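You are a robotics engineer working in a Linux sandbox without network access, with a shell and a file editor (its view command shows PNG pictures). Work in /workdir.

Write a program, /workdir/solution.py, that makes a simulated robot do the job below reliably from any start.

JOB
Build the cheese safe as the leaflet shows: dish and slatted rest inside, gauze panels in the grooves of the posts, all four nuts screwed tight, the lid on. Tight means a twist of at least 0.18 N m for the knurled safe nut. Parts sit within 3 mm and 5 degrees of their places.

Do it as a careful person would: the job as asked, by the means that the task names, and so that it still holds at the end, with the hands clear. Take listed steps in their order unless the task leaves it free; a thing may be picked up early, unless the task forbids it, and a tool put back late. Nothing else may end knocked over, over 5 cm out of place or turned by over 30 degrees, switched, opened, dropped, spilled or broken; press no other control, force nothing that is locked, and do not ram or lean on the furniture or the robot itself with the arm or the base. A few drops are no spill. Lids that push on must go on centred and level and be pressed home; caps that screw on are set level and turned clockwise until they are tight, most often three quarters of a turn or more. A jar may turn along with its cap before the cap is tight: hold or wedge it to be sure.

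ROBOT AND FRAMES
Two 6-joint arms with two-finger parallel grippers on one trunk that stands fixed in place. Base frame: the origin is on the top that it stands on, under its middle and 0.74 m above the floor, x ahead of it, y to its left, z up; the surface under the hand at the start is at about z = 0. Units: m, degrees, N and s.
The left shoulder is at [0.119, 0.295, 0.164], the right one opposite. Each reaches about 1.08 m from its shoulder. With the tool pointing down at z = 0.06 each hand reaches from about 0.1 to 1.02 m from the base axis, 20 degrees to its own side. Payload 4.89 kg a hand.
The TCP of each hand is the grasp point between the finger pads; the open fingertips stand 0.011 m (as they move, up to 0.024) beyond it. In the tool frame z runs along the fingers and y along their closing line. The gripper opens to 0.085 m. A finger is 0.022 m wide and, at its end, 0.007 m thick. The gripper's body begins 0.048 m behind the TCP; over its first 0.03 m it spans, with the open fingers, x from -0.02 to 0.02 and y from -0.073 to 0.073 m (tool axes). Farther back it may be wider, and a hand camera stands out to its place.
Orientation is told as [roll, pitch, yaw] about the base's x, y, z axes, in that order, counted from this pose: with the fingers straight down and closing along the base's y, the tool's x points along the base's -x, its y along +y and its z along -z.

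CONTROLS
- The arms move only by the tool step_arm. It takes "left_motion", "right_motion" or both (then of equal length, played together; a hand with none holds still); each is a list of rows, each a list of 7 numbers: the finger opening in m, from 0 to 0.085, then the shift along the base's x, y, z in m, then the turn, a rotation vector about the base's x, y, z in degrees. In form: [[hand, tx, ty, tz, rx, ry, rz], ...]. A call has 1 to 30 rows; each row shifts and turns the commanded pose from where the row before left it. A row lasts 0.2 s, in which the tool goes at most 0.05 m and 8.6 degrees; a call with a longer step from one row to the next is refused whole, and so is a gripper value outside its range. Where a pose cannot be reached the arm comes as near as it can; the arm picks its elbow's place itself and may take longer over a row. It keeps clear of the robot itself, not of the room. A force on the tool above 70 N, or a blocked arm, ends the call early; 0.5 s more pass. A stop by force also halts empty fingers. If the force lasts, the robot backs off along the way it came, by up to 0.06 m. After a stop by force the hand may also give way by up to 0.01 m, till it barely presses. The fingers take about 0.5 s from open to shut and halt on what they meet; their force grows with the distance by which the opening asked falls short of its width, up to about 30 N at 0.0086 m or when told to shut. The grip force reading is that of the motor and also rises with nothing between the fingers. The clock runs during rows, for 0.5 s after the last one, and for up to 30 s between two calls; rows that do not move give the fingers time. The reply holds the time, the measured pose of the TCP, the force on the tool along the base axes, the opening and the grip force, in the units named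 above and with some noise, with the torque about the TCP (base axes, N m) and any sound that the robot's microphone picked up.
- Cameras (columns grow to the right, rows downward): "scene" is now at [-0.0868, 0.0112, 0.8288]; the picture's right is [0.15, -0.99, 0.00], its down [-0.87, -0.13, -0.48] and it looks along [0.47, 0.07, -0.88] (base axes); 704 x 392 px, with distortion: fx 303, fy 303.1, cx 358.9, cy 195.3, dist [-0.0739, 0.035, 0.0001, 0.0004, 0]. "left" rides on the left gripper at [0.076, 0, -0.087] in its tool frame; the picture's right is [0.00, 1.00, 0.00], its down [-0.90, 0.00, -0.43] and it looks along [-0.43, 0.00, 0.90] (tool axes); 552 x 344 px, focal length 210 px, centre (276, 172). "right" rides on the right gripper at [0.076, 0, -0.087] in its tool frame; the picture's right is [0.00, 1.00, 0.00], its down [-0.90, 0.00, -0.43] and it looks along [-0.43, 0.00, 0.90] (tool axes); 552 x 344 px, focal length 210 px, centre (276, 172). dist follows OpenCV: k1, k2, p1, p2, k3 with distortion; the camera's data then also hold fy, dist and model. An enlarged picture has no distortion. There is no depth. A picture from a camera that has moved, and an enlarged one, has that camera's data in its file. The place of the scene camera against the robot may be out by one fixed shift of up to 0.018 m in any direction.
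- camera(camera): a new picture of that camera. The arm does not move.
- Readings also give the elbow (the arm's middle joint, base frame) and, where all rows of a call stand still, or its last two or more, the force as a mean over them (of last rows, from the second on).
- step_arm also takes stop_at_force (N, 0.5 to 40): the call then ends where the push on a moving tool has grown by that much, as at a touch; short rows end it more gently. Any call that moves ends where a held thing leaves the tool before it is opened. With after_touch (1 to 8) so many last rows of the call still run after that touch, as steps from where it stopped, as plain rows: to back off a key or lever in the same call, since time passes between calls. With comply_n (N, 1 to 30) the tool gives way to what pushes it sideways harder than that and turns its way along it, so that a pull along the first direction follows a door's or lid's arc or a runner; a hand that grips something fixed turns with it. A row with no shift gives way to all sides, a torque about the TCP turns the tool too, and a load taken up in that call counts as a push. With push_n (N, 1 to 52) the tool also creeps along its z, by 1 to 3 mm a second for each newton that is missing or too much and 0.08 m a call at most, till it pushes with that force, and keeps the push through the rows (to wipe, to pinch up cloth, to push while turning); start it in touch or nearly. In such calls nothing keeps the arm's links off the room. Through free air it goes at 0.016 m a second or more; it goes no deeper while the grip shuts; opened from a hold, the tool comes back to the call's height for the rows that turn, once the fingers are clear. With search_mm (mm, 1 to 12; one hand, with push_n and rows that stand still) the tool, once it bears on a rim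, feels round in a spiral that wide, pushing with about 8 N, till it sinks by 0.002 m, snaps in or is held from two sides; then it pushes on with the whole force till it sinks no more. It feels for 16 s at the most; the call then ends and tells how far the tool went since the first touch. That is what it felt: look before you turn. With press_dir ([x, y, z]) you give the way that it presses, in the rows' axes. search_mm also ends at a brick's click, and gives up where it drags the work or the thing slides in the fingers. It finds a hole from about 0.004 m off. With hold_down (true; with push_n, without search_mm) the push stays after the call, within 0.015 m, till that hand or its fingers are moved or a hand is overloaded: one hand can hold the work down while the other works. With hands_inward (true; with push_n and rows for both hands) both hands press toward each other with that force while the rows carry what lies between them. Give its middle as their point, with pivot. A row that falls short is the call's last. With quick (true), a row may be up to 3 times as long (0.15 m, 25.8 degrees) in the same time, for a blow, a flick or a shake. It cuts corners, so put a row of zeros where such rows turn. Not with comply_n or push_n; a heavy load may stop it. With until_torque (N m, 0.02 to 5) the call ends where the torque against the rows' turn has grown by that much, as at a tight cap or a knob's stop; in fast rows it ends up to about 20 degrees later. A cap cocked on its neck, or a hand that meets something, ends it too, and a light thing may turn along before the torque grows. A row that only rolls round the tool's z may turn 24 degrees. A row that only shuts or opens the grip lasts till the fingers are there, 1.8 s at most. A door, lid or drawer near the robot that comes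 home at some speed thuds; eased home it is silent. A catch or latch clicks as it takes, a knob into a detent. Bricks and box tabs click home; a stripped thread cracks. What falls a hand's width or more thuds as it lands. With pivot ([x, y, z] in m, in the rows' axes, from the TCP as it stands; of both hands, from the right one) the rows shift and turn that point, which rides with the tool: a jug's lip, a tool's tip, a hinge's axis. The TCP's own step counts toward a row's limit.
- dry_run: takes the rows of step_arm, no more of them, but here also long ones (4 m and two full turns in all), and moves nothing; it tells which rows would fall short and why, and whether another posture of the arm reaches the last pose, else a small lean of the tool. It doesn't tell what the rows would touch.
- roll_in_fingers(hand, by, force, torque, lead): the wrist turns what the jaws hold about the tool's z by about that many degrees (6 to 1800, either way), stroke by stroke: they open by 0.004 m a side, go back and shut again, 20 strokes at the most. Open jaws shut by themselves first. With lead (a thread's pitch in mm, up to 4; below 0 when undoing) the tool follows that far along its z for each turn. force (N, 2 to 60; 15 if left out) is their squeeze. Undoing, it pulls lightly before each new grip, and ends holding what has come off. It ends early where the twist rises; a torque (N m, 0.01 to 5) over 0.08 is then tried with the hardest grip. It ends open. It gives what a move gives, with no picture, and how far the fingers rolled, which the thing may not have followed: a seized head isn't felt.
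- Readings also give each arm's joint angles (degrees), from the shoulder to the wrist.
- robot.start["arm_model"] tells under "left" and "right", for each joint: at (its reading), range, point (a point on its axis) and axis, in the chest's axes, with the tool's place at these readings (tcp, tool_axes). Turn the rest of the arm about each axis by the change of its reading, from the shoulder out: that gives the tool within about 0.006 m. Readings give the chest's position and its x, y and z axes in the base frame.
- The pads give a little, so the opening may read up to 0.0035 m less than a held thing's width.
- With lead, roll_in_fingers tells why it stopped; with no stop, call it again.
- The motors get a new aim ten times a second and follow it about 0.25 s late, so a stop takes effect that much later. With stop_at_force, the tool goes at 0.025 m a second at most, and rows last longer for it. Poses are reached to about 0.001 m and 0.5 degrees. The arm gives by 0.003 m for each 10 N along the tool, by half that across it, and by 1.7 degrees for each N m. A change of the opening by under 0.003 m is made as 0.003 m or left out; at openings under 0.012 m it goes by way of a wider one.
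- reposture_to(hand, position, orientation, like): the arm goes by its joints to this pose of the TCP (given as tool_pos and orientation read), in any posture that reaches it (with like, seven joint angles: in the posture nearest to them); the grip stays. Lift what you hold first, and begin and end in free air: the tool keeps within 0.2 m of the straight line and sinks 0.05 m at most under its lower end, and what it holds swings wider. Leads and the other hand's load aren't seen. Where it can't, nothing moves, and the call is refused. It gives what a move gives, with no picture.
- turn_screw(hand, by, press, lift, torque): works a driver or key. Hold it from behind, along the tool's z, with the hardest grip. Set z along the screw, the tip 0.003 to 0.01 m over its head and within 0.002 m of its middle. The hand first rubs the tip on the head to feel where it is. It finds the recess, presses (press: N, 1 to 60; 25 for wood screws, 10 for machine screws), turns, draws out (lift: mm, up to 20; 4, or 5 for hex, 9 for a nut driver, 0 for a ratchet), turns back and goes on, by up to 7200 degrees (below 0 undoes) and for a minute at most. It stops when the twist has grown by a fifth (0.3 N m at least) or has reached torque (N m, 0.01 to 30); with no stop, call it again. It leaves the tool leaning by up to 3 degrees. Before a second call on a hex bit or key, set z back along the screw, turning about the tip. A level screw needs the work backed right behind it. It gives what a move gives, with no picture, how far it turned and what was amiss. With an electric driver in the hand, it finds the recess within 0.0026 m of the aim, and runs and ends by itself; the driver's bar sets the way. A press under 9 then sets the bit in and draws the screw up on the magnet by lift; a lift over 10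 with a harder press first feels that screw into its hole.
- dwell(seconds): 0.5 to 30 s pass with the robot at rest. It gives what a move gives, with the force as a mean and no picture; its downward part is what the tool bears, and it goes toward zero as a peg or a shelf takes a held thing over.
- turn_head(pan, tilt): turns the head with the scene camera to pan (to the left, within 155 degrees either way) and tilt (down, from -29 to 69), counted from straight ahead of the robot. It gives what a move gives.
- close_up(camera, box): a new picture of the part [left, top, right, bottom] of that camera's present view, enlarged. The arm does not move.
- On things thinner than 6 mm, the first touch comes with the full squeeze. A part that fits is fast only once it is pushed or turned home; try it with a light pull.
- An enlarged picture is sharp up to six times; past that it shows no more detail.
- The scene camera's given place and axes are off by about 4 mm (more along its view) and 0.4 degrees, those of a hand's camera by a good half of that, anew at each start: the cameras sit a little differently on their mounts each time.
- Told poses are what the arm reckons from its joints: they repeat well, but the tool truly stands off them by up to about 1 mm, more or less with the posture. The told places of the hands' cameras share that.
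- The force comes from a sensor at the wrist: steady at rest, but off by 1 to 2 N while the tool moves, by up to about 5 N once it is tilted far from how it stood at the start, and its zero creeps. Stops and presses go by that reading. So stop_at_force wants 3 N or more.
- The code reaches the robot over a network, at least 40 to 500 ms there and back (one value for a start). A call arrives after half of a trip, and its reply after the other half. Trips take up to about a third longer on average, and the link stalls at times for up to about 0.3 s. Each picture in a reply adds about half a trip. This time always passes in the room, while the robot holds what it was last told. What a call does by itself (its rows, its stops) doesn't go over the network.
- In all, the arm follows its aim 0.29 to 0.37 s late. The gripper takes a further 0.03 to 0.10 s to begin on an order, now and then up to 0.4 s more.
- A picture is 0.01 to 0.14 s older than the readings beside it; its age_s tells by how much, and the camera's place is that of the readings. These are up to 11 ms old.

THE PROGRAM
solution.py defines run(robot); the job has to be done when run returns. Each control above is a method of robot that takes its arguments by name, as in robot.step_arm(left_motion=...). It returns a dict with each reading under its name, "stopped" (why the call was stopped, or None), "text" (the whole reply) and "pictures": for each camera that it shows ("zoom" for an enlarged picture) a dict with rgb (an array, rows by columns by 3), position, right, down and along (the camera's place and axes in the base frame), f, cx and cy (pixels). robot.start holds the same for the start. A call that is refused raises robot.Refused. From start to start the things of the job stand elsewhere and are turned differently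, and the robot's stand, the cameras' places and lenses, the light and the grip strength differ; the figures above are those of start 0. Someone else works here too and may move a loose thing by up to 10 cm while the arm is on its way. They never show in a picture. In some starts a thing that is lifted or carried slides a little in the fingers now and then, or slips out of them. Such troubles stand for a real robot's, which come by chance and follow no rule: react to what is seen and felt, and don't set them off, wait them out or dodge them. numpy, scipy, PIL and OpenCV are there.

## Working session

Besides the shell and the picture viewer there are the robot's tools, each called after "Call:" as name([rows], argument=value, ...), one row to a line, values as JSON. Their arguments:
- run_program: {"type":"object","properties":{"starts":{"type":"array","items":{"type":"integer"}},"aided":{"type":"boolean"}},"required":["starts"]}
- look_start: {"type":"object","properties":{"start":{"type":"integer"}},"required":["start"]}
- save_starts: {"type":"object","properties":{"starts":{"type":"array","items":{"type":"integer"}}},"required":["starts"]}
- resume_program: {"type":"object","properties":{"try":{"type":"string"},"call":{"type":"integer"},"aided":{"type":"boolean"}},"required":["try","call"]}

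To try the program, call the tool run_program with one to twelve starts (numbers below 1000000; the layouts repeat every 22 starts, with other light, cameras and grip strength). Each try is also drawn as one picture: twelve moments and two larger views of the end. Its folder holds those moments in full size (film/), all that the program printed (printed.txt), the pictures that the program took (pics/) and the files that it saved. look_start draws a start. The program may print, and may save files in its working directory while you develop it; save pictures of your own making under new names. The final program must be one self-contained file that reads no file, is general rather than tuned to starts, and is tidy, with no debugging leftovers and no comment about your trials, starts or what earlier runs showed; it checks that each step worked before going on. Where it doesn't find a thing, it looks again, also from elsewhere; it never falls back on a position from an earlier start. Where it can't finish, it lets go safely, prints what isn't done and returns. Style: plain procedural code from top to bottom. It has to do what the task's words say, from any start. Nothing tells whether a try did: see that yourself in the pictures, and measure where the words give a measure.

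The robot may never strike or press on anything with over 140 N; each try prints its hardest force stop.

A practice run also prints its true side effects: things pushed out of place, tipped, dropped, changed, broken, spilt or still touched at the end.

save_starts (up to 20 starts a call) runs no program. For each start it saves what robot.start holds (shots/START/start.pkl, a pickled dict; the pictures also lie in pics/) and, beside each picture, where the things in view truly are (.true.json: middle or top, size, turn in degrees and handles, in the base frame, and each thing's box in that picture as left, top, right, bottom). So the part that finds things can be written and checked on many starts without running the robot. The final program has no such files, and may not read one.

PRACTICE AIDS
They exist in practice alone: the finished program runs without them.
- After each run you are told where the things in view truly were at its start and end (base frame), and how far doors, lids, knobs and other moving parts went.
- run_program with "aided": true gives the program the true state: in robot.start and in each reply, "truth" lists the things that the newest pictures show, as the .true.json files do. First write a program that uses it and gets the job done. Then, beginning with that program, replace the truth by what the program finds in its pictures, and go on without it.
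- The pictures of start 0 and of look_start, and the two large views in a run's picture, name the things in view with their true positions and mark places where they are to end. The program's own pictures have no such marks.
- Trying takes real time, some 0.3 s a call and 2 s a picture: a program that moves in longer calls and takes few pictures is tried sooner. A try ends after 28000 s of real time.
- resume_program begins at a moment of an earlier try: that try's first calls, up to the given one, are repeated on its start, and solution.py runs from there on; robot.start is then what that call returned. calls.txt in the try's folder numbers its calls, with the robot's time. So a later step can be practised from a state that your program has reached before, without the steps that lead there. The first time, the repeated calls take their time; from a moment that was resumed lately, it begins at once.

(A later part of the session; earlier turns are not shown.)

```bash
cd /workdir && cat src/a_head.py src/c_arm.py
```

```text
"""Builds the cheese safe: dish, rest, posts, panels, top frame, nuts and lid, in the leaflet's order.

Every part is found and measured with the hand cameras by fitting its known edges to the pictures.
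Poses are 4 x 4 matrices in the base frame; lengths are in metres and angles in degrees.
"""
import heapq
import itertools

import cv2
import numpy as np
from scipy.spatial.transform import Rotation

HANDS = ("left", "right")
OTHER = {"left": "right", "right": "left"}
SIDE = {"left": 1.0, "right": -1.0}
X, Y, Z = np.eye(3)
DOWN = np.diag([-1.0, 1.0, -1.0])
OPEN = 0.085
PATIENCE = 700.0  # seconds for one part

# The state of the job: the robot, its last readings, and the things as they were last seen.
now = {}
things = {}


class Trouble(Exception):
    """A step could not be done."""


class Missed(Trouble):
    """The fingers did not get a part."""


class Stuck(Trouble):
    """No hand can take a part as it lies."""


def in_time():
    return now["reply"]["clock"] < now["deadline"]


# ---------------------------------------------------------------- poses

def unit(v):
    v = np.asarray(v, float)
    return v / np.maximum(np.linalg.norm(v, axis=-1, keepdims=True), 1e-12)


def turn(vector):
    return Rotation.from_rotvec(np.asarray(vector, float), degrees=True).as_matrix()


def turn_vector(R):
    return Rotation.from_matrix(R).as_rotvec(degrees=True)


def pose(position=(0, 0, 0), R=None, yaw=0.0):
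    T = np.eye(4)
    T[:3, :3] = turn(yaw * Z) if R is None else R
    T[:3, 3] = position
    return T


def inverse(T):
    return pose(-T[:3, :3].T @ T[:3, 3], T[:3, :3].T)


def apply(T, points):
    return np.asarray(points, float) @ T[:3, :3].T + T[:3, 3]


def shifted(T, by):
    return pose(T[:3, 3] + by, T[:3, :3])


def raised(T, by):
    return shifted(T, by * Z)


def wrap(angle, period=360.0):
    return (angle + period / 2) % period - period / 2


def yaw_of(T):
    return np.degrees(np.arctan2(T[1, 0], T[0, 0]))


def tilt_of(T):
    return np.degrees(np.arccos(np.clip(T[2, 2], -1, 1)))


def swing(a, b):
    """The shortest turn that takes the direction a to b."""
    axis = np.cross(a, b)
    if np.linalg.norm(axis) < 1e-9:
        axis = np.cross(a, Y if abs(a[1]) < 0.9 else X)
    return turn(unit(axis) * np.degrees(np.arctan2(np.linalg.norm(np.cross(a, b)), np.dot(a, b))))


def pointing(yaw, lean=0.0):
    """Tool axes for fingers down; a positive lean moves the wrist away from the camera's side."""
    return turn(yaw * Z) @ turn(lean * Y) @ DOWN


def apart(A, B):
    """The distance and the angle between two poses."""
    return np.linalg.norm(A[:3, 3] - B[:3, 3]), np.linalg.norm(turn_vector(A[:3, :3] @ B[:3, :3].T))


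# ---------------------------------------------------------------- the arms' shape and clearance

WRIST, OFFSET, UPPER, FORE, SHOULDER_Z = 0.2423, 0.134, 0.425, 0.392, 0.164
ROLL_LIMIT, MARGIN = 171.0, 0.016
BRUSHED, LEEWAYS = ("post", "long", "short", "mast", "cloth"), (0.0, 0.004, 0.009)
WATCH = {"left": (70, 60), "right": (-48, -60)}


def tip_reach(width):
    """How far the fingertips stand beyond the TCP at this opening."""
    return 0.0244 - 0.0572 * (1 - np.sqrt(1 - (width / 0.1144 - 0.087) ** 2))


def posture(hand, T):
    """Where the arm's joints stand for this tool pose, or None when it is out of reach."""
    side, foot = SIDE[hand], now["foot"][hand]
    wrist = T[:3, 3] - WRIST * T[:3, 2]
    span = np.hypot(*(wrist - foot)[:2])
    if span < OFFSET + 0.012:
        return None
    pan = np.arctan2(wrist[1] - foot[1], wrist[0] - foot[0]) + side * np.arcsin(OFFSET / span)
    out, across = np.array([np.cos(pan), np.sin(pan), 0]), np.array([-np.sin(pan), np.cos(pan), 0])
    link = np.cross(T[:3, 2], across)
    if np.linalg.norm(link) < 0.3:
        return None
    link = unit(link)
    heel = wrist - 0.1 * link
    r, h = (heel - foot) @ out, heel[2] - SHOULDER_Z
    reach = np.hypot(r, h)
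    if not 0.15 < reach < 0.80:
        return None
    lift = np.arctan2(h, r) + np.arccos((UPPER ** 2 + reach ** 2 - FORE ** 2) / (2 * UPPER * reach))
    if not -15 < np.degrees(lift) < 170:
        return None
    shoulder = foot + SHOULDER_Z * Z
    return {"pan": np.degrees(pan), "inward": -side * across, "shoulder": shoulder, "wrist": wrist, "heel": heel,
            "elbow": shoulder + UPPER * (np.cos(lift) * out + np.sin(lift) * Z),
            "roll": np.degrees(np.arctan2(-link @ T[:3, 1], -link @ T[:3, 0]))}


def beads(a, b, radius, count):
    """Spheres in a row, each as x, y, z and radius."""
    return np.c_[np.linspace(a, b, count), np.full(count, radius)]


def hand_spheres(width):
    tip, w = tip_reach(width), width / 2
    spheres = [beads((0, 0, -0.24), (0, 0, -0.12), 0.041, 6), beads((0, -0.02, -0.085), (0, 0.02, -0.085), 0.026, 3),
               beads((0, -0.008, -0.066), (0, 0.008, -0.066), 0.02, 2), beads((-0.045, 0, -0.103), (0.08, 0, -0.1), 0.021, 6)]
    for s in (-1, 1):
        for x in (-0.0075, 0, 0.0075):
            spheres.append(beads((x, s * (w + 0.0035), tip - 0.0035), (x, s * (w + 0.0035), tip - 0.009), 0.0037, 2))
        for x in (-0.005, 0.005):
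            spheres.append(beads((x, s * (w + 0.0063), tip - 0.012), (x, s * (w + 0.0063), tip - 0.04), 0.0068, 5))
            spheres.append(beads((x, s * (w + 0.018), tip - 0.052), (x, s * (0.054 + 0.1 * w), -0.058 - 0.5 * w), 0.013, 4))
    return np.vstack(spheres)


def moved(T, spheres):
    return np.c_[apply(T, spheres[:, :3]), spheres[:, 3]]


def arm_spheres(p):
    """The shoulder with the upper arm, and the rest of the arm up to the wrist."""
    s, e, n = p["shoulder"], p["elbow"], p["inward"]
    upper = [beads(s, s + 0.155 * n, 0.062, 7), beads(s + 0.138 * n, e + 0.138 * n, 0.052, 12),
             beads(s - 0.12 * Z, s - 0.04 * Z, 0.072, 3)]
    end = p["heel"] - 0.127 * n
    lower = [beads(e + 0.15 * n, e, 0.062, 4), beads(e, end + 0.036 * unit(end - e), 0.043, 13),
             beads(p["heel"] - 0.15 * n, p["heel"], 0.044, 5), beads(p["heel"], p["wrist"], 0.046, 4)]
    return np.vstack(upper), np.vstack(lower)


def part_spheres(kind):
    """Spheres that fill a part's solids."""
    spheres = []
    for solid in SHAPES[kind]["solids"]:
        radius = min(solid[3:6].min(), 0.012)
        half = solid[3:6] - radius
        axes = [np.linspace(-h, h, int(np.ceil(2 * h / 0.016)) + 1) for h in half]
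        grid = np.stack(np.meshgrid(*axes), -1).reshape(-1, 3)
        if solid[6]:
            grid[:, :2] *= np.minimum(half[0] / (np.hypot(grid[:, :1], grid[:, 1:2]) + 1e-9), 1)
        spheres.append(np.c_[grid + solid[:3], np.full(len(grid), radius)])
    return np.vstack(spheres)


def sphere_gap(a, b):
    return (np.linalg.norm(a[:, None, :3] - b[None, :, :3], axis=2) - a[:, 3:] - b[:, 3]).min()


def placed(solids, T):
    """Solids at a pose: their axes, middles, half sizes, and which of them are round."""
    return np.tile(T[:3, :3], (len(solids), 1, 1)), apply(T, solids[:, :3]), solids[:, 3:6], solids[:, 6] > 0


def joined(each):
    return [np.concatenate(column) for column in zip(placed(np.zeros((0, 7)), np.eye(4)), *each)]


def solids_of(names, leeway=0.0):
    """The solids of these things; those that may be brushed are made smaller by the leeway."""
    parts = [(things[name]["kind"], things[name]["pose"]) for name in names]
    return joined([placed(SHAPES[kind]["solids"] - (kind in BRUSHED) * leeway * np.array([0, 0, 0, 1, 1, 1, 0]), T) for kind, T in parts])


def solid_gap(spheres, solids):
    axes, middle, half, is_round = solids
    if not len(middle):
        return 1.0
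    local = np.abs((spheres[None, :, :3] - middle[:, None]) @ axes)
    local[is_round, :, 0] = np.hypot(local[is_round, :, 0], local[is_round, :, 1])
    local[is_round, :, 1] = -1
    out = local - half[:, None]
    return (np.linalg.norm(np.maximum(out, 0), axis=2) + np.minimum(out.max(2), 0) - spheres[:, 3]).min()


def clearance(hand, poses, width=None, ignore=(), load=True):
    """The least gap between the arm, with what it holds, and everything else, over these poses."""
    held = now["held"][hand]
    solids = solids_of([n for n in things if n not in [*ignore, *(h and h["name"] for h in now["held"].values())]], now["leeway"])
    mine = hand_spheres(now["width"][hand] if width is None else width)
    cargo = moved(held["pose"], part_spheres(things[held["name"]]["kind"])) if held and load else np.zeros((0, 4))
    other = OTHER[hand]
    others = moved(tool(other), hand_spheres(OPEN))
    if posture(other, tool(other)):
        others = np.vstack([others, *arm_spheres(posture(other, tool(other)))])
    least = 1.0
    for T in poses:
        p = posture(hand, T)
        if p is None or abs(p["roll"]) > ROLL_LIMIT:
            return -1.0
        upper, lower = arm_spheres(p)
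        end = moved(T, np.vstack([mine, cargo]))
        everything = np.vstack([upper[:-3], lower, end])
        least = min(least, solid_gap(everything, solids), sphere_gap(end, upper) - 0.005,
                    sphere_gap(everything, others) - 0.02)
        if least < -0.02:
            break
    return least


# ---------------------------------------------------------------- moving

def take_in(reply):
    if "left_tool_pos" in reply:
        now["reply"] = reply
        for hand, held in now["held"].items():
            if held:
                things[held["name"]]["pose"] = tool(hand) @ held["pose"]
    return reply


def tool(hand):
    reply = now["reply"]
    R = Rotation.from_euler("xyz", reply[hand + "_orientation"], degrees=True).as_matrix()
    return pose(reply[hand + "_tool_pos"], R @ DOWN)


def opening(hand):
    return now["reply"][hand + "_grip_width"]


def force(hand):
    return np.array(now["reply"][hand + "_force"])


def is_holding(hand):
    held = now["held"][hand]
    return held is not None and abs(opening(hand) + 0.0008 - held["width"]) < 0.0035


def rows_for(hand, poses):
    """The rows that take the tool through these poses, from where it stands."""
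    return [[now["grip"][hand], *(B[:3, 3] - A[:3, 3]).tolist(), *turn_vector(B[:3, :3] @ A[:3, :3].T).tolist()]
            for A, B in zip([tool(hand)] + poses, poses)]


def send(hand, poses, still=2, **options):
    """Plays the poses as rows. Returns False when the call was stopped."""
    rows = rows_for(hand, poses) + [[now["grip"][hand], 0, 0, 0, 0, 0, 0]] * still
    for first in range(0, len(rows), 30):
        stopped = take_in(now["robot"].step_arm(**{hand + "_motion": rows[first:first + 30]}, **options))["stopped"]
        if now["held"][hand] and not is_holding(hand):
            name, now["held"][hand] = now["held"][hand]["name"], None
            log("SLIP", name, state(hand), stopped and stopped[:60], now["reply"].get("sound"))
            raise Trouble("the %s slipped out of the fingers" % name)
        if stopped:
            log("STOP", stopped[:90] if "as was asked" in stopped else "HARD " + stopped, state(hand), now["reply"].get("sound") or "")
            return False
    return True


def paced(curve, step, angle, ease=True):
    """Poses along a curve on 0 to 1, at most this far apart, with a soft start and end."""
    marks = np.linspace(0, 1, 13)
    probes = [curve(t) for t in marks]
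    cost = [max(d / step, a / angle, 1e-9) for d, a in (apart(A, B) for A, B in zip(probes, probes[1:]))]
    total = np.r_[0, np.cumsum(cost)]
    count = int(np.ceil(total[-1]))
    weights = [0.5] + [1.0] * (count - 1) + [0.5] if ease and total[-1] > 0.5 else [1.0] * count
    return [curve(t) for t in np.interp(np.cumsum(weights) / sum(weights) * total[-1], total, marks)]


def line(A, B, step=0.04, angle=7.5, ease=True):
    spin = turn_vector(B[:3, :3] @ A[:3, :3].T)
    return paced(lambda t: pose(A[:3, 3] + t * (B[:3, 3] - A[:3, 3]), turn(t * spin) @ A[:3, :3]), step, angle, ease)


def arc(hand, A, B):
    """The way from A to B round the arm's foot, turning the hand the way that its last joint allows."""
    foot, ends = now["foot"][hand], []
    for T in (A, B):
        p = posture(hand, T)
        if p is None:
            return None
        upright = swing(T[:3, 2], -Z) @ T[:3, :3] @ DOWN
        guess = p["pan"] + p["roll"]
        yaw = guess + wrap(yaw_of(upright) - guess)
        x, y, _ = p["wrist"] - foot
        ends.append(np.r_[np.hypot(x, y), np.arctan2(y, x), T[2, 3], yaw, turn_vector(turn(-yaw * Z) @ T[:3, :3] @ DOWN)])

    def curve(t):
        v = ends[0] + t * (ends[1] - ends[0])
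        R = turn(v[3] * Z) @ turn(v[4:]) @ DOWN
        place = foot + v[0] * np.array([np.cos(v[1]), np.sin(v[1]), 0]) + WRIST * R[:, 2]
        return pose((place[0], place[1], v[2]), R)
    return paced(curve, 0.045, 8.2)


def shortfall(hand, way, ends, enough):
    """By how much a way misses its margin; near a cramped end the margin is no wider than the room there."""
    worst, least = 0.0, min([0.009] + [room - 0.002 for _, room in ends])
    halves = [pose((P[:3, 3] + Q[:3, 3]) / 2, turn(turn_vector(Q[:3, :3] @ P[:3, :3].T) / 2) @ P[:3, :3]) for P, Q in zip(way, way[1:])]
    for T in way[::-1] + halves:
        margin = min([MARGIN] + [room - 0.002 + 0.25 * np.hypot(*(T - end)[:2, 3]) for end, room in ends])
        room = clearance(hand, [T])
        worst = max(worst, margin - room if room > least else 1.0)
        if worst > enough:
            break
    return worst


def route(hand, goal, start=None):
    """The lowest clear way to the goal: up, across and down. None when there is none."""
    start = tool(hand) if start is None else start
    if clearance(hand, [goal]) < 0:
        return None
    ends = [(T, clearance(hand, [T]) - now["leeway"]) for T in (start, goal)]
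    low = min(start[2, 3], goal[2, 3])
    heights = [(start[2, 3], goal[2, 3])] + [(max(z, start[2, 3]), max(z, goal[2, 3])) for z in np.arange(low + 0.04, 0.5, 0.04)]
    best = (MARGIN, None)
    for za, zb in heights:
        A, B = raised(start, za - start[2, 3]), raised(goal, zb - goal[2, 3])
        across = arc(hand, A, B)
        if across is not None:
            way = (line(start, A) if za > start[2, 3] else []) + across + (line(B, goal) if zb > goal[2, 3] else [])
            best = min(best, (shortfall(hand, [start] + way, ends, best[0]), way), key=lambda b: b[0])
            if best[0] <= 0:
                break
    return best[1]


def detour(hand, goal):
    """A way to the goal through a pose in the open, for where there is no plain one. None when there is none."""
    for pan, (reach, height) in itertools.product((0, -25, 25), ((0.42, 0.3), (0.34, 0.16))):
        between = pose(now["foot"][hand] + turn(pan * Z) @ (reach, -SIDE[hand] * OFFSET, height), pointing(pan))
        second = route(hand, goal, between)
        first = second and route(hand, between)
        if first:
            return first + second
    return None


def is_taken(hand, way):
    """Whether the robot itself would take this way to its end."""
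    way = way[::-1][::len(way) // 28 + 1][::-1]
    return "fall short" not in now["robot"].dry_run(**{hand + "_motion": rows_for(hand, way)})["text"]


def give_leeway():
    """Lets the arms pass closer to things from now on. Returns False when they may come no closer."""
    before, now["leeway"] = now["leeway"], min((leeway for leeway in LEEWAYS if leeway > now["leeway"]), default=LEEWAYS[-1])
    log("LEEWAY", now["leeway"])
    return now["leeway"] > before


def travel(hand, goal, way=None):
    way = way or route(hand, goal) or detour(hand, goal)
    while way is None:
        if not give_leeway():
            raise Trouble("the %s arm has no clear way" % hand)
        way = route(hand, goal) or detour(hand, goal)
    arrived = send(hand, way)
    distance, angle = apart(tool(hand), goal)
    if not arrived or distance > 0.006 or angle > 2.5:
        raise Trouble("the %s arm did not arrive" % hand)


def creep(hand, goal, step=0.001, limit=4.0):
    """Moves in a straight line. Returns False where the tool touched something on the way."""
    return send(hand, line(tool(hand), goal, step, 1.0, ease=False), stop_at_force=limit)


def lift_clear(hand):
    """Raises the hand, and what it holds, straight up until it is free of everything."""
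    heights = np.arange(0.035, 0.2, 0.02)
    rise = next((h for h in heights if clearance(hand, [raised(tool(hand), h)]) > 0.002), heights[0])
    creep(hand, raised(tool(hand), rise), 0.005, 15.0)


def straighten(hand):
    """Brings an arm that stands with its shoulder or elbow turned over into the posture that all ways are planned for."""
    for pan, reach, height in itertools.product((0, 25, -25, 50), (0.36, 0.26), (0.42, 0.5)):
        p = posture(hand, tool(hand))
        if p and np.linalg.norm(p["elbow"] - now["reply"][hand + "_elbow"]) < 0.1:
            return
        place = now["foot"][hand] + turn(pan * Z) @ (reach, -SIDE[hand] * OFFSET, height)
        like = [-SIDE[hand] * pan, 0, 0, 90, 90, 90, -SIDE[hand] * pan]
        try:
            take_in(now["robot"].reposture_to(hand=hand, position=place.tolist(), orientation=[0, 0, 0], like=like))
        except now["robot"].Refused:
            continue
    raise Trouble("the %s arm stands turned over" % hand)


def site():
    """The free ground between the trays, where both arms reach all of the safe."""
    return np.array([0.41, (things["rack"]["pose"][1, 3] + things["tray"]["pose"][1, 3]) / 2, 0])


def park(hand):
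    """Takes an arm out of the other's way; where it can, so that its camera watches the site from the side."""
    goals = [viewpoint(site() + 0.15 * Z, 0.44, yaw, 52) for yaw in WATCH[hand]]
    goals += [pose((0.5, site()[1] + SIDE[hand] * aside, 0.37), DOWN) for aside in (0.4, 0.35, 0.3, 0.25, 0.2, 0.15)]
    for goal in goals:
        way = clearance(hand, [goal]) > 0.015 and route(hand, goal)
        if way and is_taken(hand, way):
            return travel(hand, goal, way)


def work_with(hand):
    if now["working"] != hand:
        park(OTHER[hand])
        now["working"] = hand


def set_grip(hand, width):
    now["grip"][hand] = float(np.clip(width, 0, OPEN))
    send(hand, [], still=1)
    now["width"][hand] = opening(hand)


def begin(robot):
    things.clear()
    SHAPES["safe"] = SHAPES["base"]
    now.clear()
    now.update(robot=robot, reply=robot.start, held=dict.fromkeys(HANDS), grip=dict.fromkeys(HANDS, OPEN),
               width=dict.fromkeys(HANDS, OPEN), mount={hand: np.eye(4) for hand in HANDS}, built={}, working=None, leeway=0.0)
    now.update({"first seen": {}, "missed": 0, "deadline": PATIENCE, "chance": np.random.default_rng(0)})
    chest = np.array(robot.start["chest position"]) * (1, 1, 0)
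    now["foot"] = {hand: chest + robot.start["arm_model"][hand]["point"][0] for hand in HANDS}
    note("mast", "mast", pose(chest - 0.02 * X))
    note("table", "table", np.eye(4))
```

```bash
cd /workdir && cat src/f_hand.py
```

```text
# ---------------------------------------------------------------- choosing a grasp

ANY_WAY, STEEPEST, SCOOP_OPENING = range(0, 360, 20), 72, 0.03
LEANS = [0] + [sign * lean for lean in (15, 28, 40, 52, 65, 80, 95, 110, 125, 140, 155, 170) for sign in (-1, 1)]

# For each kind: points between the pads, the usual one first, how far the fingertips go beyond them, the part's width
# there, the opening for the approach, and the hand's possible turns about the part.
GRIPS = {
    "dish": ([(0, 0, 0.0145)], 0.006, 0.042, 0.058, ANY_WAY),
    "rest": ([(0, 0, 0.040)], 0.007, 0.018, 0.026, (0, 180)),
    "post": ([(0, 0, z) for z in (0.102, 0.08, 0.058)], 0.010, 0.024, 0.040, (0, 90, 180, 270)),
    "long": ([(x, 0, 0.101) for x in (0, 0.05, -0.05)] + [(x, 0, z) for x in (0.076, -0.076) for z in (0.097, 0.055)],
             0.009, 0.006, 0.022, (0, 180)),
    "short": ([(x, 0, 0.101) for x in (0, 0.022, -0.022)] + [(x, 0, z) for x in (0.043, -0.043) for z in (0.097, 0.055)],
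              0.009, 0.006, 0.022, (0, 180)),
    "frame": ([(0, 0.0625, 0.006), (0, -0.0625, 0.006)], 0.008, 0.035, 0.043, (0, 180)),
    "lid": ([(0, 0, 0.036)], 0.010, 0.026, 0.044, (0, 90, 180, 270)),
    "nut": ([(0, 0, 0.0105)], 0.0075, 0.0265, 0.038, ANY_WAY),
}


def grasp_pose(kind, point, yaw, lean, back=0.0, aside=0.0):
    """The tool's pose in the part's axes."""
    _, beyond, width, _, _ = GRIPS[kind]
    R = pointing(yaw, lean)
    beyond -= back + 0.008 * min(abs(np.sin(np.radians(lean))), 0.6)
    return pose(turn(yaw * Z) @ point - (tip_reach(width) - beyond) * R[:, 2] + aside * R[:, 0], R)


def slim_hold(kind, grasp):
    """The cost of a grasp whose pads cover little of a round part's flank."""
    _, _, middle, _, _, half, _ = SHAPES[kind]["solids"][0]
    flank = apply(inverse(grasp), np.linspace(middle - half, middle + half, 24)[:, None] * Z)
    covered = (np.abs(flank[:, 0]) < 0.009) & (flank[:, 2] < tip_reach(GRIPS[kind][2]) - 0.0005)
    return 300 * max(0.009 - 2 * half * covered.mean(), 0)


def backed_off(T, by):
    """A tool pose farther up, in a direction that keeps the fingers on either side of what is between them."""
    return shifted(T, by * unit(Z - T[2, 1] * T[:3, 1]))


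def awkwardness(hand, T):
    """The cost of a tool pose: nothing for fingers down with the last joint in its middle, without end when out of reach."""
    lean = angle_between(T[:3, 2], -Z)
    p = lean < STEEPEST and posture(hand, T)
    return lean / 50 + abs(p["roll"]) / 400 if p and abs(p["roll"]) < ROLL_LIMIT - 8 else np.inf


def cramp(hand, T, width, rise, ignore):
    """The cost of little room round the hand at a pose and on its way up from there; without end where it would touch."""
    room = clearance(hand, [T], width, ignore, load=False) + 0.01
    if room > 0.0105:
        room = min(room, clearance(hand, [backed_off(T, h) for h in (0.02, rise / 2, rise)], width, ignore, load=False) + 0.004)
    return max(0.02 - room, 0) * 60 if room > 0.0105 else np.inf


def best_place(hand, kind, grasp, places, rise):
    """Of a part's possible places, the number of the one that the hand reaches best with this grasp, and its cost."""
    best = (np.inf, None)
    for cost, k in sorted((awkwardness(hand, place @ grasp), k) for k, place in enumerate(places)):
        if cost < best[0]:
            best = min(best, (cost + cramp(hand, places[k] @ grasp, GRIPS[kind][2] + 0.009, rise, []), k), key=lambda b: b[0])
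    return best


def whim():
    """A chance cost that grows with each miss, so that a grasp which has failed is not tried for ever."""
    return now["missed"] * now["chance"].random()


def can_reach(hand, T):
    """Whether the hand has a clear way to a grasp."""
    way = route(hand, backed_off(T, 0.04))
    return way is not None and is_taken(hand, way + [backed_off(T, -0.002)])


def plan_grasp(hand, name, places, rise):
    """The best grasp with which the hand can both take the part where it is and set it in one of these places, or None."""
    kind = things[name]["kind"]
    points, _, _, wide, yaws = GRIPS[kind]
    parts = [things[name]["pose"]] + ([things[name]["pose"] @ OVERTURNS[kind]] if kind in OVERTURNS else [])
    body, queue = placed(SHAPES[kind]["solids"], np.eye(4)), []
    ways_up = {tuple(np.round(place[2, :3], 1)): place[:3, :3] for place in places}.values()
    shifts = list(itertools.product((0, 0.0025, 0.005), (0, -0.003, 0.003, -0.006, 0.006) if kind in ROUND else (0,)))
    for part, point, yaw, lean in itertools.product(parts, points, yaws, LEANS):
        grasp = grasp_pose(kind, point, yaw, lean)
        blind = kind == "long" and lean > -15
        unusual = np.linalg.norm(np.abs(point) - np.abs(points[0]))
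        cost = awkwardness(hand, part @ grasp) + lean / 500 + 1.5 * blind + 40 * unusual + whim()
        to_set = min(angle_between(up @ grasp[:3, 2], -Z) for up in ways_up)
        for back, aside in shifts if cost < np.inf and to_set < STEEPEST else ():
            grasp = grasp_pose(kind, point, yaw, lean, back, aside)
            to_take = cost + 150 * back + 50 * abs(aside) + (slim_hold(kind, grasp) if kind in ROUND else 0)
            heapq.heappush(queue, (to_take + to_set / 50, len(queue), to_take, grasp, part))
    while queue and queue[0][0] < np.inf:
        cost, number, to_take, grasp, part = heapq.heappop(queue)
        if to_take is None:
            log("plan", name, "cost %.2f" % cost, show(grasp @ pose(R=DOWN)))
            if can_reach(hand, part @ grasp):
                things[name]["pose"] = part
                return grasp
        elif solid_gap(moved(grasp, hand_spheres(wide)), body) > 0.0005:
            cost = to_take + cramp(hand, part @ grasp, wide, 0.06, [name])
            if cost < np.inf:
                heapq.heappush(queue, (cost + best_place(hand, kind, grasp, places, rise)[0], number, None, grasp, part))
    return None


def plan_scoop(hand, name):
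    """The best way to get a finger under a fallen panel's edge, or None.

    It is the grasp, the tool's poses beside and under the edge, all in the part's axes, and the shift that tips the panel up.
    """
    part, half = things[name]["pose"], SHAPES[things[name]["kind"]]["solids"][0, 3:6]
    up, options = np.copysign(Y, part[2, 1]), []
    for inward, share, pitch, roll, depth in itertools.product((Z, -Z, X, -X), (0, 0.3, -0.3, 0.6, -0.6), (35, 45, 55), (1, -1), (0.014, 0.009, 0.006)):
        along, ahead = np.cross(up, inward), part[:3, :3] @ inward
        edge, angle = (Z + share * along - inward) * half, pitch + np.degrees(np.arcsin(ahead[2]))
        grasp = pose(edge + (depth - tip_reach(2 * half[1])) * inward, np.c_[roll * along, roll * up, inward])
        under = pose(edge - up * half + 0.0015 * inward, turn(angle * along)) @ shifted(grasp, SCOOP_OPENING / 2 * up - edge)
        beside = shifted(under, -(depth * np.cos(np.radians(angle)) + 0.005) * inward)
        lift = 2 * abs(inward @ half) * (ahead - (part @ under)[:3, 2]) + 0.012 * unit(ahead * (1, 1, 0)) - 0.004 * Z
        cost = awkwardness(hand, part @ under) + angle / 25 - 100 * depth + abs(share) + 12 * abs(inward[0]) * half[0] + whim()
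        if 10 < angle < 60 and abs(part[2, :3] @ along) < 0.25 and abs(part[2, 1]) > 0.85 and cost < np.inf:
            options.append((cost, len(options), grasp, beside, under, lift))
    for cost, _, grasp, beside, under, lift in sorted(options):
        way = [shifted(part @ under, t * lift) for t in (0, 0.5, 1)]
        if clearance(hand, way, ignore=[name]) > 0.0005 and cramp(hand, part @ beside, None, 0.06, [name]) < np.inf and can_reach(hand, part @ beside):
            log("scoop plan", name, "cost %.2f" % cost, show(grasp), "under", show(part @ under @ pose(R=DOWN)), "lift", np.round(lift, 3))
            return grasp, beside, under, lift
    return None


# ---------------------------------------------------------------- taking and setting down

def side_view(hand, name):
    """The idle hand's picture of a held part, set right by where that camera sees the safe. None when it does not see it."""
    safe = things["safe"]["pose"]
    seen, share = fits("safe", safe, [picture(OTHER[hand], bounds("safe", safe, 0.008))], (0.002,) * 3 + (0.15,) * 3, ["safe"])
    if share < 0.8 * GOOD:
        return None
    pic = picture(OTHER[hand], bounds(things[name]["kind"], things[name]["pose"], 0.015))
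    pic["told"] = safe @ inverse(seen) @ pic["told"]
    log("side view", show(inverse(safe) @ seen), "%.2f" % share)
    return pic


def measure_held(hand):
    """Finds how the part sits between the fingers, over the safe: about as before, or, where it has slid, anew."""
    held = now["held"][hand]
    name = held["name"]
    kind, before = things[name]["kind"], things[name]["pose"]
    pics = [pic for pic in (picture(hand, bounds(kind, before, 0.008)), side_view(hand, name)) if pic]
    T, sag, spin = tool(hand), 1.2 if kind in ("frame", "lid") else 0.4, 1.5 if kind == "lid" else 0.3
    options = {"axes": T[:3, :3], "about": apply(T, (0, 0, 0.012))}
    part, share = fits(kind, before, pics, (0.001, 0.0005, 0.001, sag, sag, spin), [name], **options)
    slid, slid_share = fits(kind, before, pics, (0.003, 0.0005, 0.004, sag, 4.0, spin), [name], **options)
    log("held", name, show(inverse(T) @ part @ inverse(held["pose"])), "%.2f" % share, "wide", show(inverse(T) @ slid @ inverse(held["pose"])), "%.2f" % slid_share, "SLID" * int(slid_share > share + 0.03))
    if slid_share > share + (0.03 if len(pics) > 1 else 0.1):
        part, share = slid, slid_share
    if share > 0.8 * GOOD:
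        held["pose"], things[name]["pose"] = inverse(T) @ part, part
    keep_pics(name, pics)  # dev


def reach_for(hand, name, grasp):
    """Brings the open fingers to a pose at a part, after a last look from just above it."""
    first = things[name]["pose"]
    travel(hand, backed_off(first @ grasp, 0.04))
    seen = measure(hand, name, 0.003)
    if seen and apart(first, things[name]["pose"])[0] > 0.0015:
        send(hand, line(tool(hand), backed_off(things[name]["pose"] @ grasp, 0.04)))
        seen = measure(hand, name, 0.0015)
    if not seen:
        raise Missed("the %s is not where it was" % name)
    goal = things[name]["pose"] @ grasp
    send(hand, line(tool(hand), backed_off(goal, 0.036)), still=1)
    if not creep(hand, goal, 0.003, 5.0):
        send(hand, [backed_off(tool(hand), 0.0012)])
    log("at grasp", name, show(inverse(goal) @ tool(hand)), state(hand))
    if apart(tool(hand), goal)[0] > 0.0045:
        send(hand, line(tool(hand), backed_off(goal, 0.04), 0.01))
        raise Missed("the fingers did not get round the %s" % name)


def take_up(hand, name, grasp):
    """Shuts the fingers on the part that lies between them and lifts it."""
    _, _, width, wide, _ = GRIPS[things[name]["kind"]]
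    set_grip(hand, 0.0)
    log("closed", state(hand))
    if abs(opening(hand) + 0.0008 - width) > 0.0028:
        set_grip(hand, wide)
        send(hand, line(tool(hand), backed_off(tool(hand), 0.04), 0.01))
        raise Missed("the fingers did not get hold of the %s" % name)
    between = inverse(tool(hand)) @ things[name]["pose"]
    between[1, 3] -= apply(between, grasp[:3, 3])[1]
    now["held"][hand] = {"name": name, "pose": between, "width": width, "misses": 0}
    things[name]["from"] = things[name]["pose"]
    lift_clear(hand)


def scoop(hand, name):
    """Slips a finger under the edge of a fallen panel, tips the panel up and takes it. Returns False where there is no way."""
    set_grip(hand, SCOOP_OPENING)
    plan = plan_scoop(hand, name)
    if plan is None:
        return False
    grasp, beside, under, lift = plan
    reach_for(hand, name, beside)
    under = shifted(tool(hand), things[name]["pose"][:3, :3] @ (under - beside)[:3, 3])
    send(hand, line(tool(hand), under, 0.003, ease=False) + line(under, shifted(under, lift), 0.005), still=1, stop_at_force=6.0)
    log("scooped", state(hand))
    things[name]["pose"] = tool(hand) @ inverse(grasp)
    take_up(hand, name, grasp)
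    return True


def let_go(hand, rise=0.04):
    """Opens the fingers a little and draws them off upward."""
    del things[now["held"][hand]["name"]]["from"]
    now["held"][hand] = None
    set_grip(hand, opening(hand) + 0.009)
    send(hand, line(tool(hand), backed_off(tool(hand), rise), 0.012))


def spare_places(name, landings):
    """Poses in which a part can rest on the free ground between the robot and the safe."""
    kind, places = things[name]["kind"], []
    others = solids_of([other for other in things if other not in (name, "table")])
    for x, y, yaw, R in itertools.product((0.24, 0.18), (0, -0.1, 0.1), range(0, 360, 45), landings):
        T = pose(R=turn(yaw * Z) @ R)
        corners = bounds(kind, T, 0)
        T = shifted(T, (x, y + site()[1], -corners[:, 2].min()) - corners.mean(0) * (1, 1, 0))
        if solid_gap(moved(T, part_spheres(kind)), others) > 0.02:
            places.append(T)
    return places


def landings_of(kind):
    """The ways up in which a part may be set down, the best first: upright, on its side, upside down."""
    return [LANDINGS[:1], LANDINGS[4:] if kind in PANELS else LANDINGS[2:]] + [LANDINGS[1:2]] * (kind not in OVERTURNS)


def put_down(hand, wanted=()):
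    """Sets the held part down: at a wanted pose, or where it came from or on free ground, upright if it can, or else right below."""
    held = now["held"][hand]
    spare = [place for landings in landings_of(things[held["name"]]["kind"]) for place in spare_places(held["name"], landings)]
    spare.sort(key=lambda place: awkwardness(hand, place @ inverse(held["pose"])) + 2 * (tilt_of(place) > 5))
    home = [things[held["name"]]["from"]] if tilt_of(things[held["name"]]["from"]) < 5 else []
    for place in [*wanted, *(spare + home if things[held["name"]]["kind"] in ("post", *PANELS) else home + spare), None]:
        if place is None:
            creep(hand, raised(tool(hand), -tool(hand)[2, 3]), 0.004, 4.0)
            break
        goal = place @ inverse(held["pose"])
        way = clearance(hand, [raised(goal, 0.03)]) > 0 and (route(hand, raised(goal, 0.03)) or detour(hand, raised(goal, 0.03)))
        if way and is_taken(hand, way):
            travel(hand, raised(goal, 0.03), way)
            creep(hand, raised(goal, -0.004), 0.003, 4.0)
            break
    let_go(hand)


# ---------------------------------------------------------------- setting a part into the safe

def aim(hand, place, height):
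    """The tool pose that has the held part at this height over its place in the safe."""
    return raised(things["safe"]["pose"] @ place, height) @ inverse(now["held"][hand]["pose"])


def miss(hand, place):
    """Where the held part stands against its place, in the place's axes."""
    return inverse(things["safe"]["pose"] @ place) @ things[now["held"][hand]["name"]]["pose"]


def line_up(hand, place, height):
    """Holds the part over its place, measuring both the safe and the part."""
    travel(hand, aim(hand, place, height + 0.012))
    if measure(hand, "safe", 0.002) is None:
        raise Trouble("the safe is not where it was")
    measure_held(hand)
    send(hand, line(tool(hand), aim(hand, place, height)))
    measure(hand, "safe", 0.001)
    measure_held(hand)
    log("lined up", show(miss(hand, place)), "safe", show(things["safe"]["pose"]))


def sink(hand, place, height):
    """Lowers the held part through free air or along its guides, going on past a light rub."""
    for limit in (8.0, 10.0, 12.0):
        if creep(hand, aim(hand, place, height), 0.005, limit) or miss(hand, place)[2, 3] < height + 0.003:
            return True
    return False


def wiggle(hand, place, radius):
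    """Presses lightly and feels round in a spiral."""
    pressed, turns = aim(hand, place, miss(hand, place)[2, 3] - 0.0022), np.arange(28) * np.pi / 5
    send(hand, [shifted(pressed, radius * min(a / 8, 1) * np.array([np.cos(a), np.sin(a), 0])) for a in turns] + [pressed], still=1)


def enter(hand, place, entry):
    """Lowers the held part past the height where it meets a rim; where it lands on the rim, it feels round for the way in."""
    below = max(entry - 0.007, -0.002)
    for radius in (0.0018, 0.0024, 0.003, 0.004, None):
        through = creep(hand, aim(hand, place, below), 0.0015)
        log("entry %.0f radius" % (entry * 1e3), radius, through, show(miss(hand, place)), state(hand))
        if through or miss(hand, place)[2, 3] < entry - min(0.0032, 0.55 * entry):
            return True
        if radius is None:
            return False
        if radius > 0.002:
            send(hand, [aim(hand, place, entry + 0.004)])
            measure_held(hand)
            creep(hand, aim(hand, place, below), 0.0015)
        wiggle(hand, place, radius)


def green_tip(pic, stile):
    """How far the lower corner of a panel's green end shows off its thought place, along and across the panel."""
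    cell = 0.0001
    xs, ys = np.arange(-0.01, 0.006, cell), np.arange(-0.009, 0.009, cell)
    uv = project(pic, apply(stile, np.dstack([*np.meshgrid(xs, ys, indexing="ij"), np.zeros((len(xs), len(ys)))])))
    red, shown = sample(tints(pic)[..., 1], uv), in_frame(uv, 1)
    paint, wood = np.percentile(red[shown], (10, 85)) if shown.mean() > 0.3 else (0, 0)
    _, labels = cv2.connectedComponents(np.uint8((red < (paint + wood) / 2) & shown))
    green = (labels == labels[10, len(ys) // 2]) & (labels > 0)
    tip = np.count_nonzero(green.sum(1) * cell > 0.004)
    near_tip = green[tip - 9:tip - 3]
    if wood - paint < 0.2 or not 10 < tip < len(xs) - 3 or near_tip.sum(1).max() * cell > 0.0085:
        return np.zeros(3)
    across = ys[near_tip.nonzero()[1]].mean()
    is_end = shown[tip + 2, len(ys) // 2] and apply(inverse(stile), camera_of(pic)[:3, 3])[0] > xs[tip] + 0.002
    return np.array([(xs[tip] + 0.0005) * is_end, across, 0])


def sight_corner(hand, place, corner, entry):
    """Corrects where the held panel is thought to be, from one close picture of its corner and of the post under it."""
    held, safe = now["held"][hand], things["safe"]["pose"]
    end, mouth = np.sign(corner[0]), apply(place, corner + np.sign(corner[0]) * 0.0075 * X + entry * Z)
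    stile = things[held["name"]]["pose"] @ pose(corner, yaw=90 - 90 * end)
    pic = picture(hand, apply(safe, mouth + 0.02 * np.array(list(itertools.product((-1, 1), (-1, 1), (0, 1))))))
    post, share = fit("safe", safe, [pic], (0.001, 0.001, 0.0002, 0.01, 0.01, 0.01), ignore=["safe"],
                      keep=lambda points: (np.abs(points - mouth) < (0.014, 0.014, 0.002)).all(1))
    error = stile[:3, :3] @ green_tip(pic, stile) - (post - safe)[:3, 3] * (share > GOOD)
    log("corner", np.round(1e3 * stile[:3, :3] @ green_tip(pic, stile) @ (safe @ place)[:3, :3], 1), "post", np.round(1e3 * (post - safe)[:3, 3] @ (safe @ place)[:3, :3], 1), "%.2f" % share, "end", end)
    keep_pics("stuck", [pic])  # dev
    things[held["name"]]["pose"] = shifted(things[held["name"]]["pose"], error * (1, 1, 0))
    held["pose"] = inverse(tool(hand)) @ things[held["name"]]["pose"]


def enter_grooves(hand, place, entry):
    """Sets a panel's one corner in its groove, draws that post outward with it, and swings the other corner down.

    Each corner feels from side to side as it goes; after a miss, the second one tries to one side.
    """
    held = now["held"][hand]
    end = np.sign(apply(inverse(held["pose"]), CAMERA[:3, 3])[0])
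    corner = end * SHAPES[things[held["name"]]["kind"]]["solids"][0, 3] * X
    tilt = np.degrees(0.0035 / abs(corner[0]))

    def held_at(inset, depth, slope, near=0.0, far=0.0):
        R = turn(np.degrees((near - far) / (2 * corner[0])) * Z) @ turn(end * slope * Y)
        part = pose(corner + (-end * inset, near, entry - depth), R) @ pose(-corner)
        return things["safe"]["pose"] @ place @ part @ inverse(held["pose"])

    send(hand, line(tool(hand), held_at(0.002, -0.004, tilt), 0.005))
    sight_corner(hand, place, corner, entry)
    sways = np.sin(np.arange(1, 25) * np.pi / 4)
    first = [held_at(0.002, depth, tilt, 0.0017 * sway) for depth, sway in zip(np.linspace(-0.002, 0.0045, 24), sways)]
    over = [held_at(inset, 0.005, tilt) for inset in (0.001, 0, -0.001, -0.0017)]
    if not send(hand, first + over, still=0, stop_at_force=8.0):
        log("first corner False", show(miss(hand, place)), state(hand))
        return False
    aside = (0, 0.0015, -0.0015, 0.0028, -0.0028, 0)[held["misses"]]
    held["misses"] += 1
    second = [held_at(-0.0017, 0.005 + 0.001 * t, tilt * (1 - t), 0, aside + 0.002 * sway) for t, sway in zip(np.linspace(0.05, 0.85, 24), sways)]
    down = [held_at(-0.0008, 0.007, 0), held_at(0, 0.008, 0)]
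    ok = send(hand, second + down, still=1, stop_at_force=8.0)
    log("swung", ok, show(miss(hand, place)), state(hand))
    ok = ok and creep(hand, aim(hand, place, entry - 0.02), 0.002, 5.0)
    log("in grooves", ok, show(miss(hand, place)), state(hand))
    return ok


def lower(hand, place, entries):
    """Lowers the held part into its place, slowly at the heights where it enters something."""
    is_panel = things[now["held"][hand]["name"]]["kind"] in PANELS
    for entry in entries:
        if is_panel and not enter_grooves(hand, place, entry):
            return False
        if not is_panel and not (sink(hand, place, entry + 0.003) and enter(hand, place, entry)):
            return False
    home = np.clip(0.35 * entries[-1], 0.003, 0.007)
    if miss(hand, place)[2, 3] > home + 0.003 and not sink(hand, place, home + 0.001):
        return False
    for limit in (4.0, 8.0):
        creep(hand, aim(hand, place, -0.006), limit=limit)
        log("seated", show(miss(hand, place)), state(hand))
        if miss(hand, place)[2, 3] < home:
            return True
        wiggle(hand, place, 0.0015)
    return False


def sits_in(hand, name, place):
    """Whether a picture, from here or from elsewhere, shows the part within a small distance of its place."""
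    kind, pics = things[name]["kind"], []
    lean, spin = 0.25 if kind in ("post", *PANELS) else 1.0, 0.001 if kind in ROUND else 1.0
    for _ in range(3):
        measure(hand, "safe", 0.0015)
        there = things["safe"]["pose"] @ place
        pics.append(picture(hand, bounds(kind, there, 0.008)))
        T, share = fits(kind, there, pics[-1:], (0.001, 0.001, 0.002, lean, lean, spin), [name], axes=there[:3, :3])
        log("placed", name, show(inverse(there) @ T), "%.2f" % share)
        if share > GOOD and np.linalg.norm(middle_of(kind, T) - middle_of(kind, there)) < 0.003 and apart(T, there)[1] < 5:
            things[name]["pose"] = T
            return True
        if len(pics) == 3 or not look_at(hand, middle_of(kind, there), 0.14 + 1.3 * size_of(kind), pics, [name, "safe"]):
            return False


def spin_down(hand, angle):
    """Runs a loose nut down its rod in long strokes of the wrist, ending early where it turns stiffly."""
    wide = now["grip"][hand]
    while angle > 100:
        first, axis = posture(hand, tool(hand))["roll"], tool(hand)[:3, 2]
        forth = [[0.016, 0, 0, 0, 0, 0, 0], [0.016, 0, 0, -0.001, 0, 0, 0]] + [[0.016, 0, 0, 0, *(STROKE / 13 * axis).tolist()]] * 13
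        stopped = take_in(now["robot"].step_arm(**{hand + "_motion": forth}, until_torque=0.12))["stopped"]
        turned = first - posture(hand, tool(hand))["roll"]
        log("stroke", "%.0f" % turned, stopped, state(hand))
        angle -= max(turned, 100)
        if stopped and "left the tool" not in stopped:
            return
        if angle > 100:
            back = [[wide, 0, 0, 0, 0, 0, 0], [wide, 0, 0, 0.001, 0, 0, 0]] + [[wide, 0, 0, 0, *(-turned / 13 * axis).tolist()]] * 13
            take_in(now["robot"].step_arm(**{hand + "_motion": back}))


def round_nut(hand, seat, roll):
    """Brings the open fingers down round the nut on a rod, with the arm's last joint at this angle."""
    set_grip(hand, 0.036)
    grasps = [grasp_pose("nut", (0, 0, 0.0105), yaw, 0, 0.004) for yaw in range(0, 360, 4)]
    grasp = min(grasps, key=lambda grasp: abs(posture(hand, things["safe"]["pose"] @ seat @ grasp)["roll"] - roll))
    travel(hand, raised(things["safe"]["pose"] @ seat @ grasp, 0.03))
    if not measure(hand, "safe", 0.002):
        raise Trouble("the safe is not where it was")
    goal = things["safe"]["pose"] @ seat @ grasp
    send(hand, line(tool(hand), raised(goal, 0.022)), still=0)
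    creep(hand, goal, 0.004, 6.0)
    log("at nut", show(inverse(goal) @ tool(hand)), state(hand))


def screw_tight(hand, name, place):
    """Turns a nut that sits on its rod down onto the frame, until it is tight there. Returns its place."""
    seat = raised(place, -NUT_REST)
    round_nut(hand, seat, STROKE / 2)
    spin_down(hand, 6 * STROKE)
    for torque in TWISTS:
        reply = take_in(now["robot"].roll_in_fingers(hand=hand, by=720, force=25, torque=torque, lead=1000 * PITCH))
        log("rolled", reply.get("fingers rolled"), reply["stopped"], state(hand), reply.get("sound") or "")
        set_grip(hand, 0.04)
        send(hand, line(tool(hand), raised(tool(hand), 0.025), 0.015), still=1)
        if "torque asked for" in (reply["stopped"] or "") and sits_in(hand, name, seat):
            return seat
        round_nut(hand, seat, 0)
    raise Trouble("the %s did not get tight" % name)


def build_in(name, place):
    """Makes a part that sits in its place a piece of the safe's shape."""
    now["built"][name] = (things.pop(name)["kind"], place)
    SHAPES["safe"] = merged([("base", np.eye(4)), *now["built"].values()])
```

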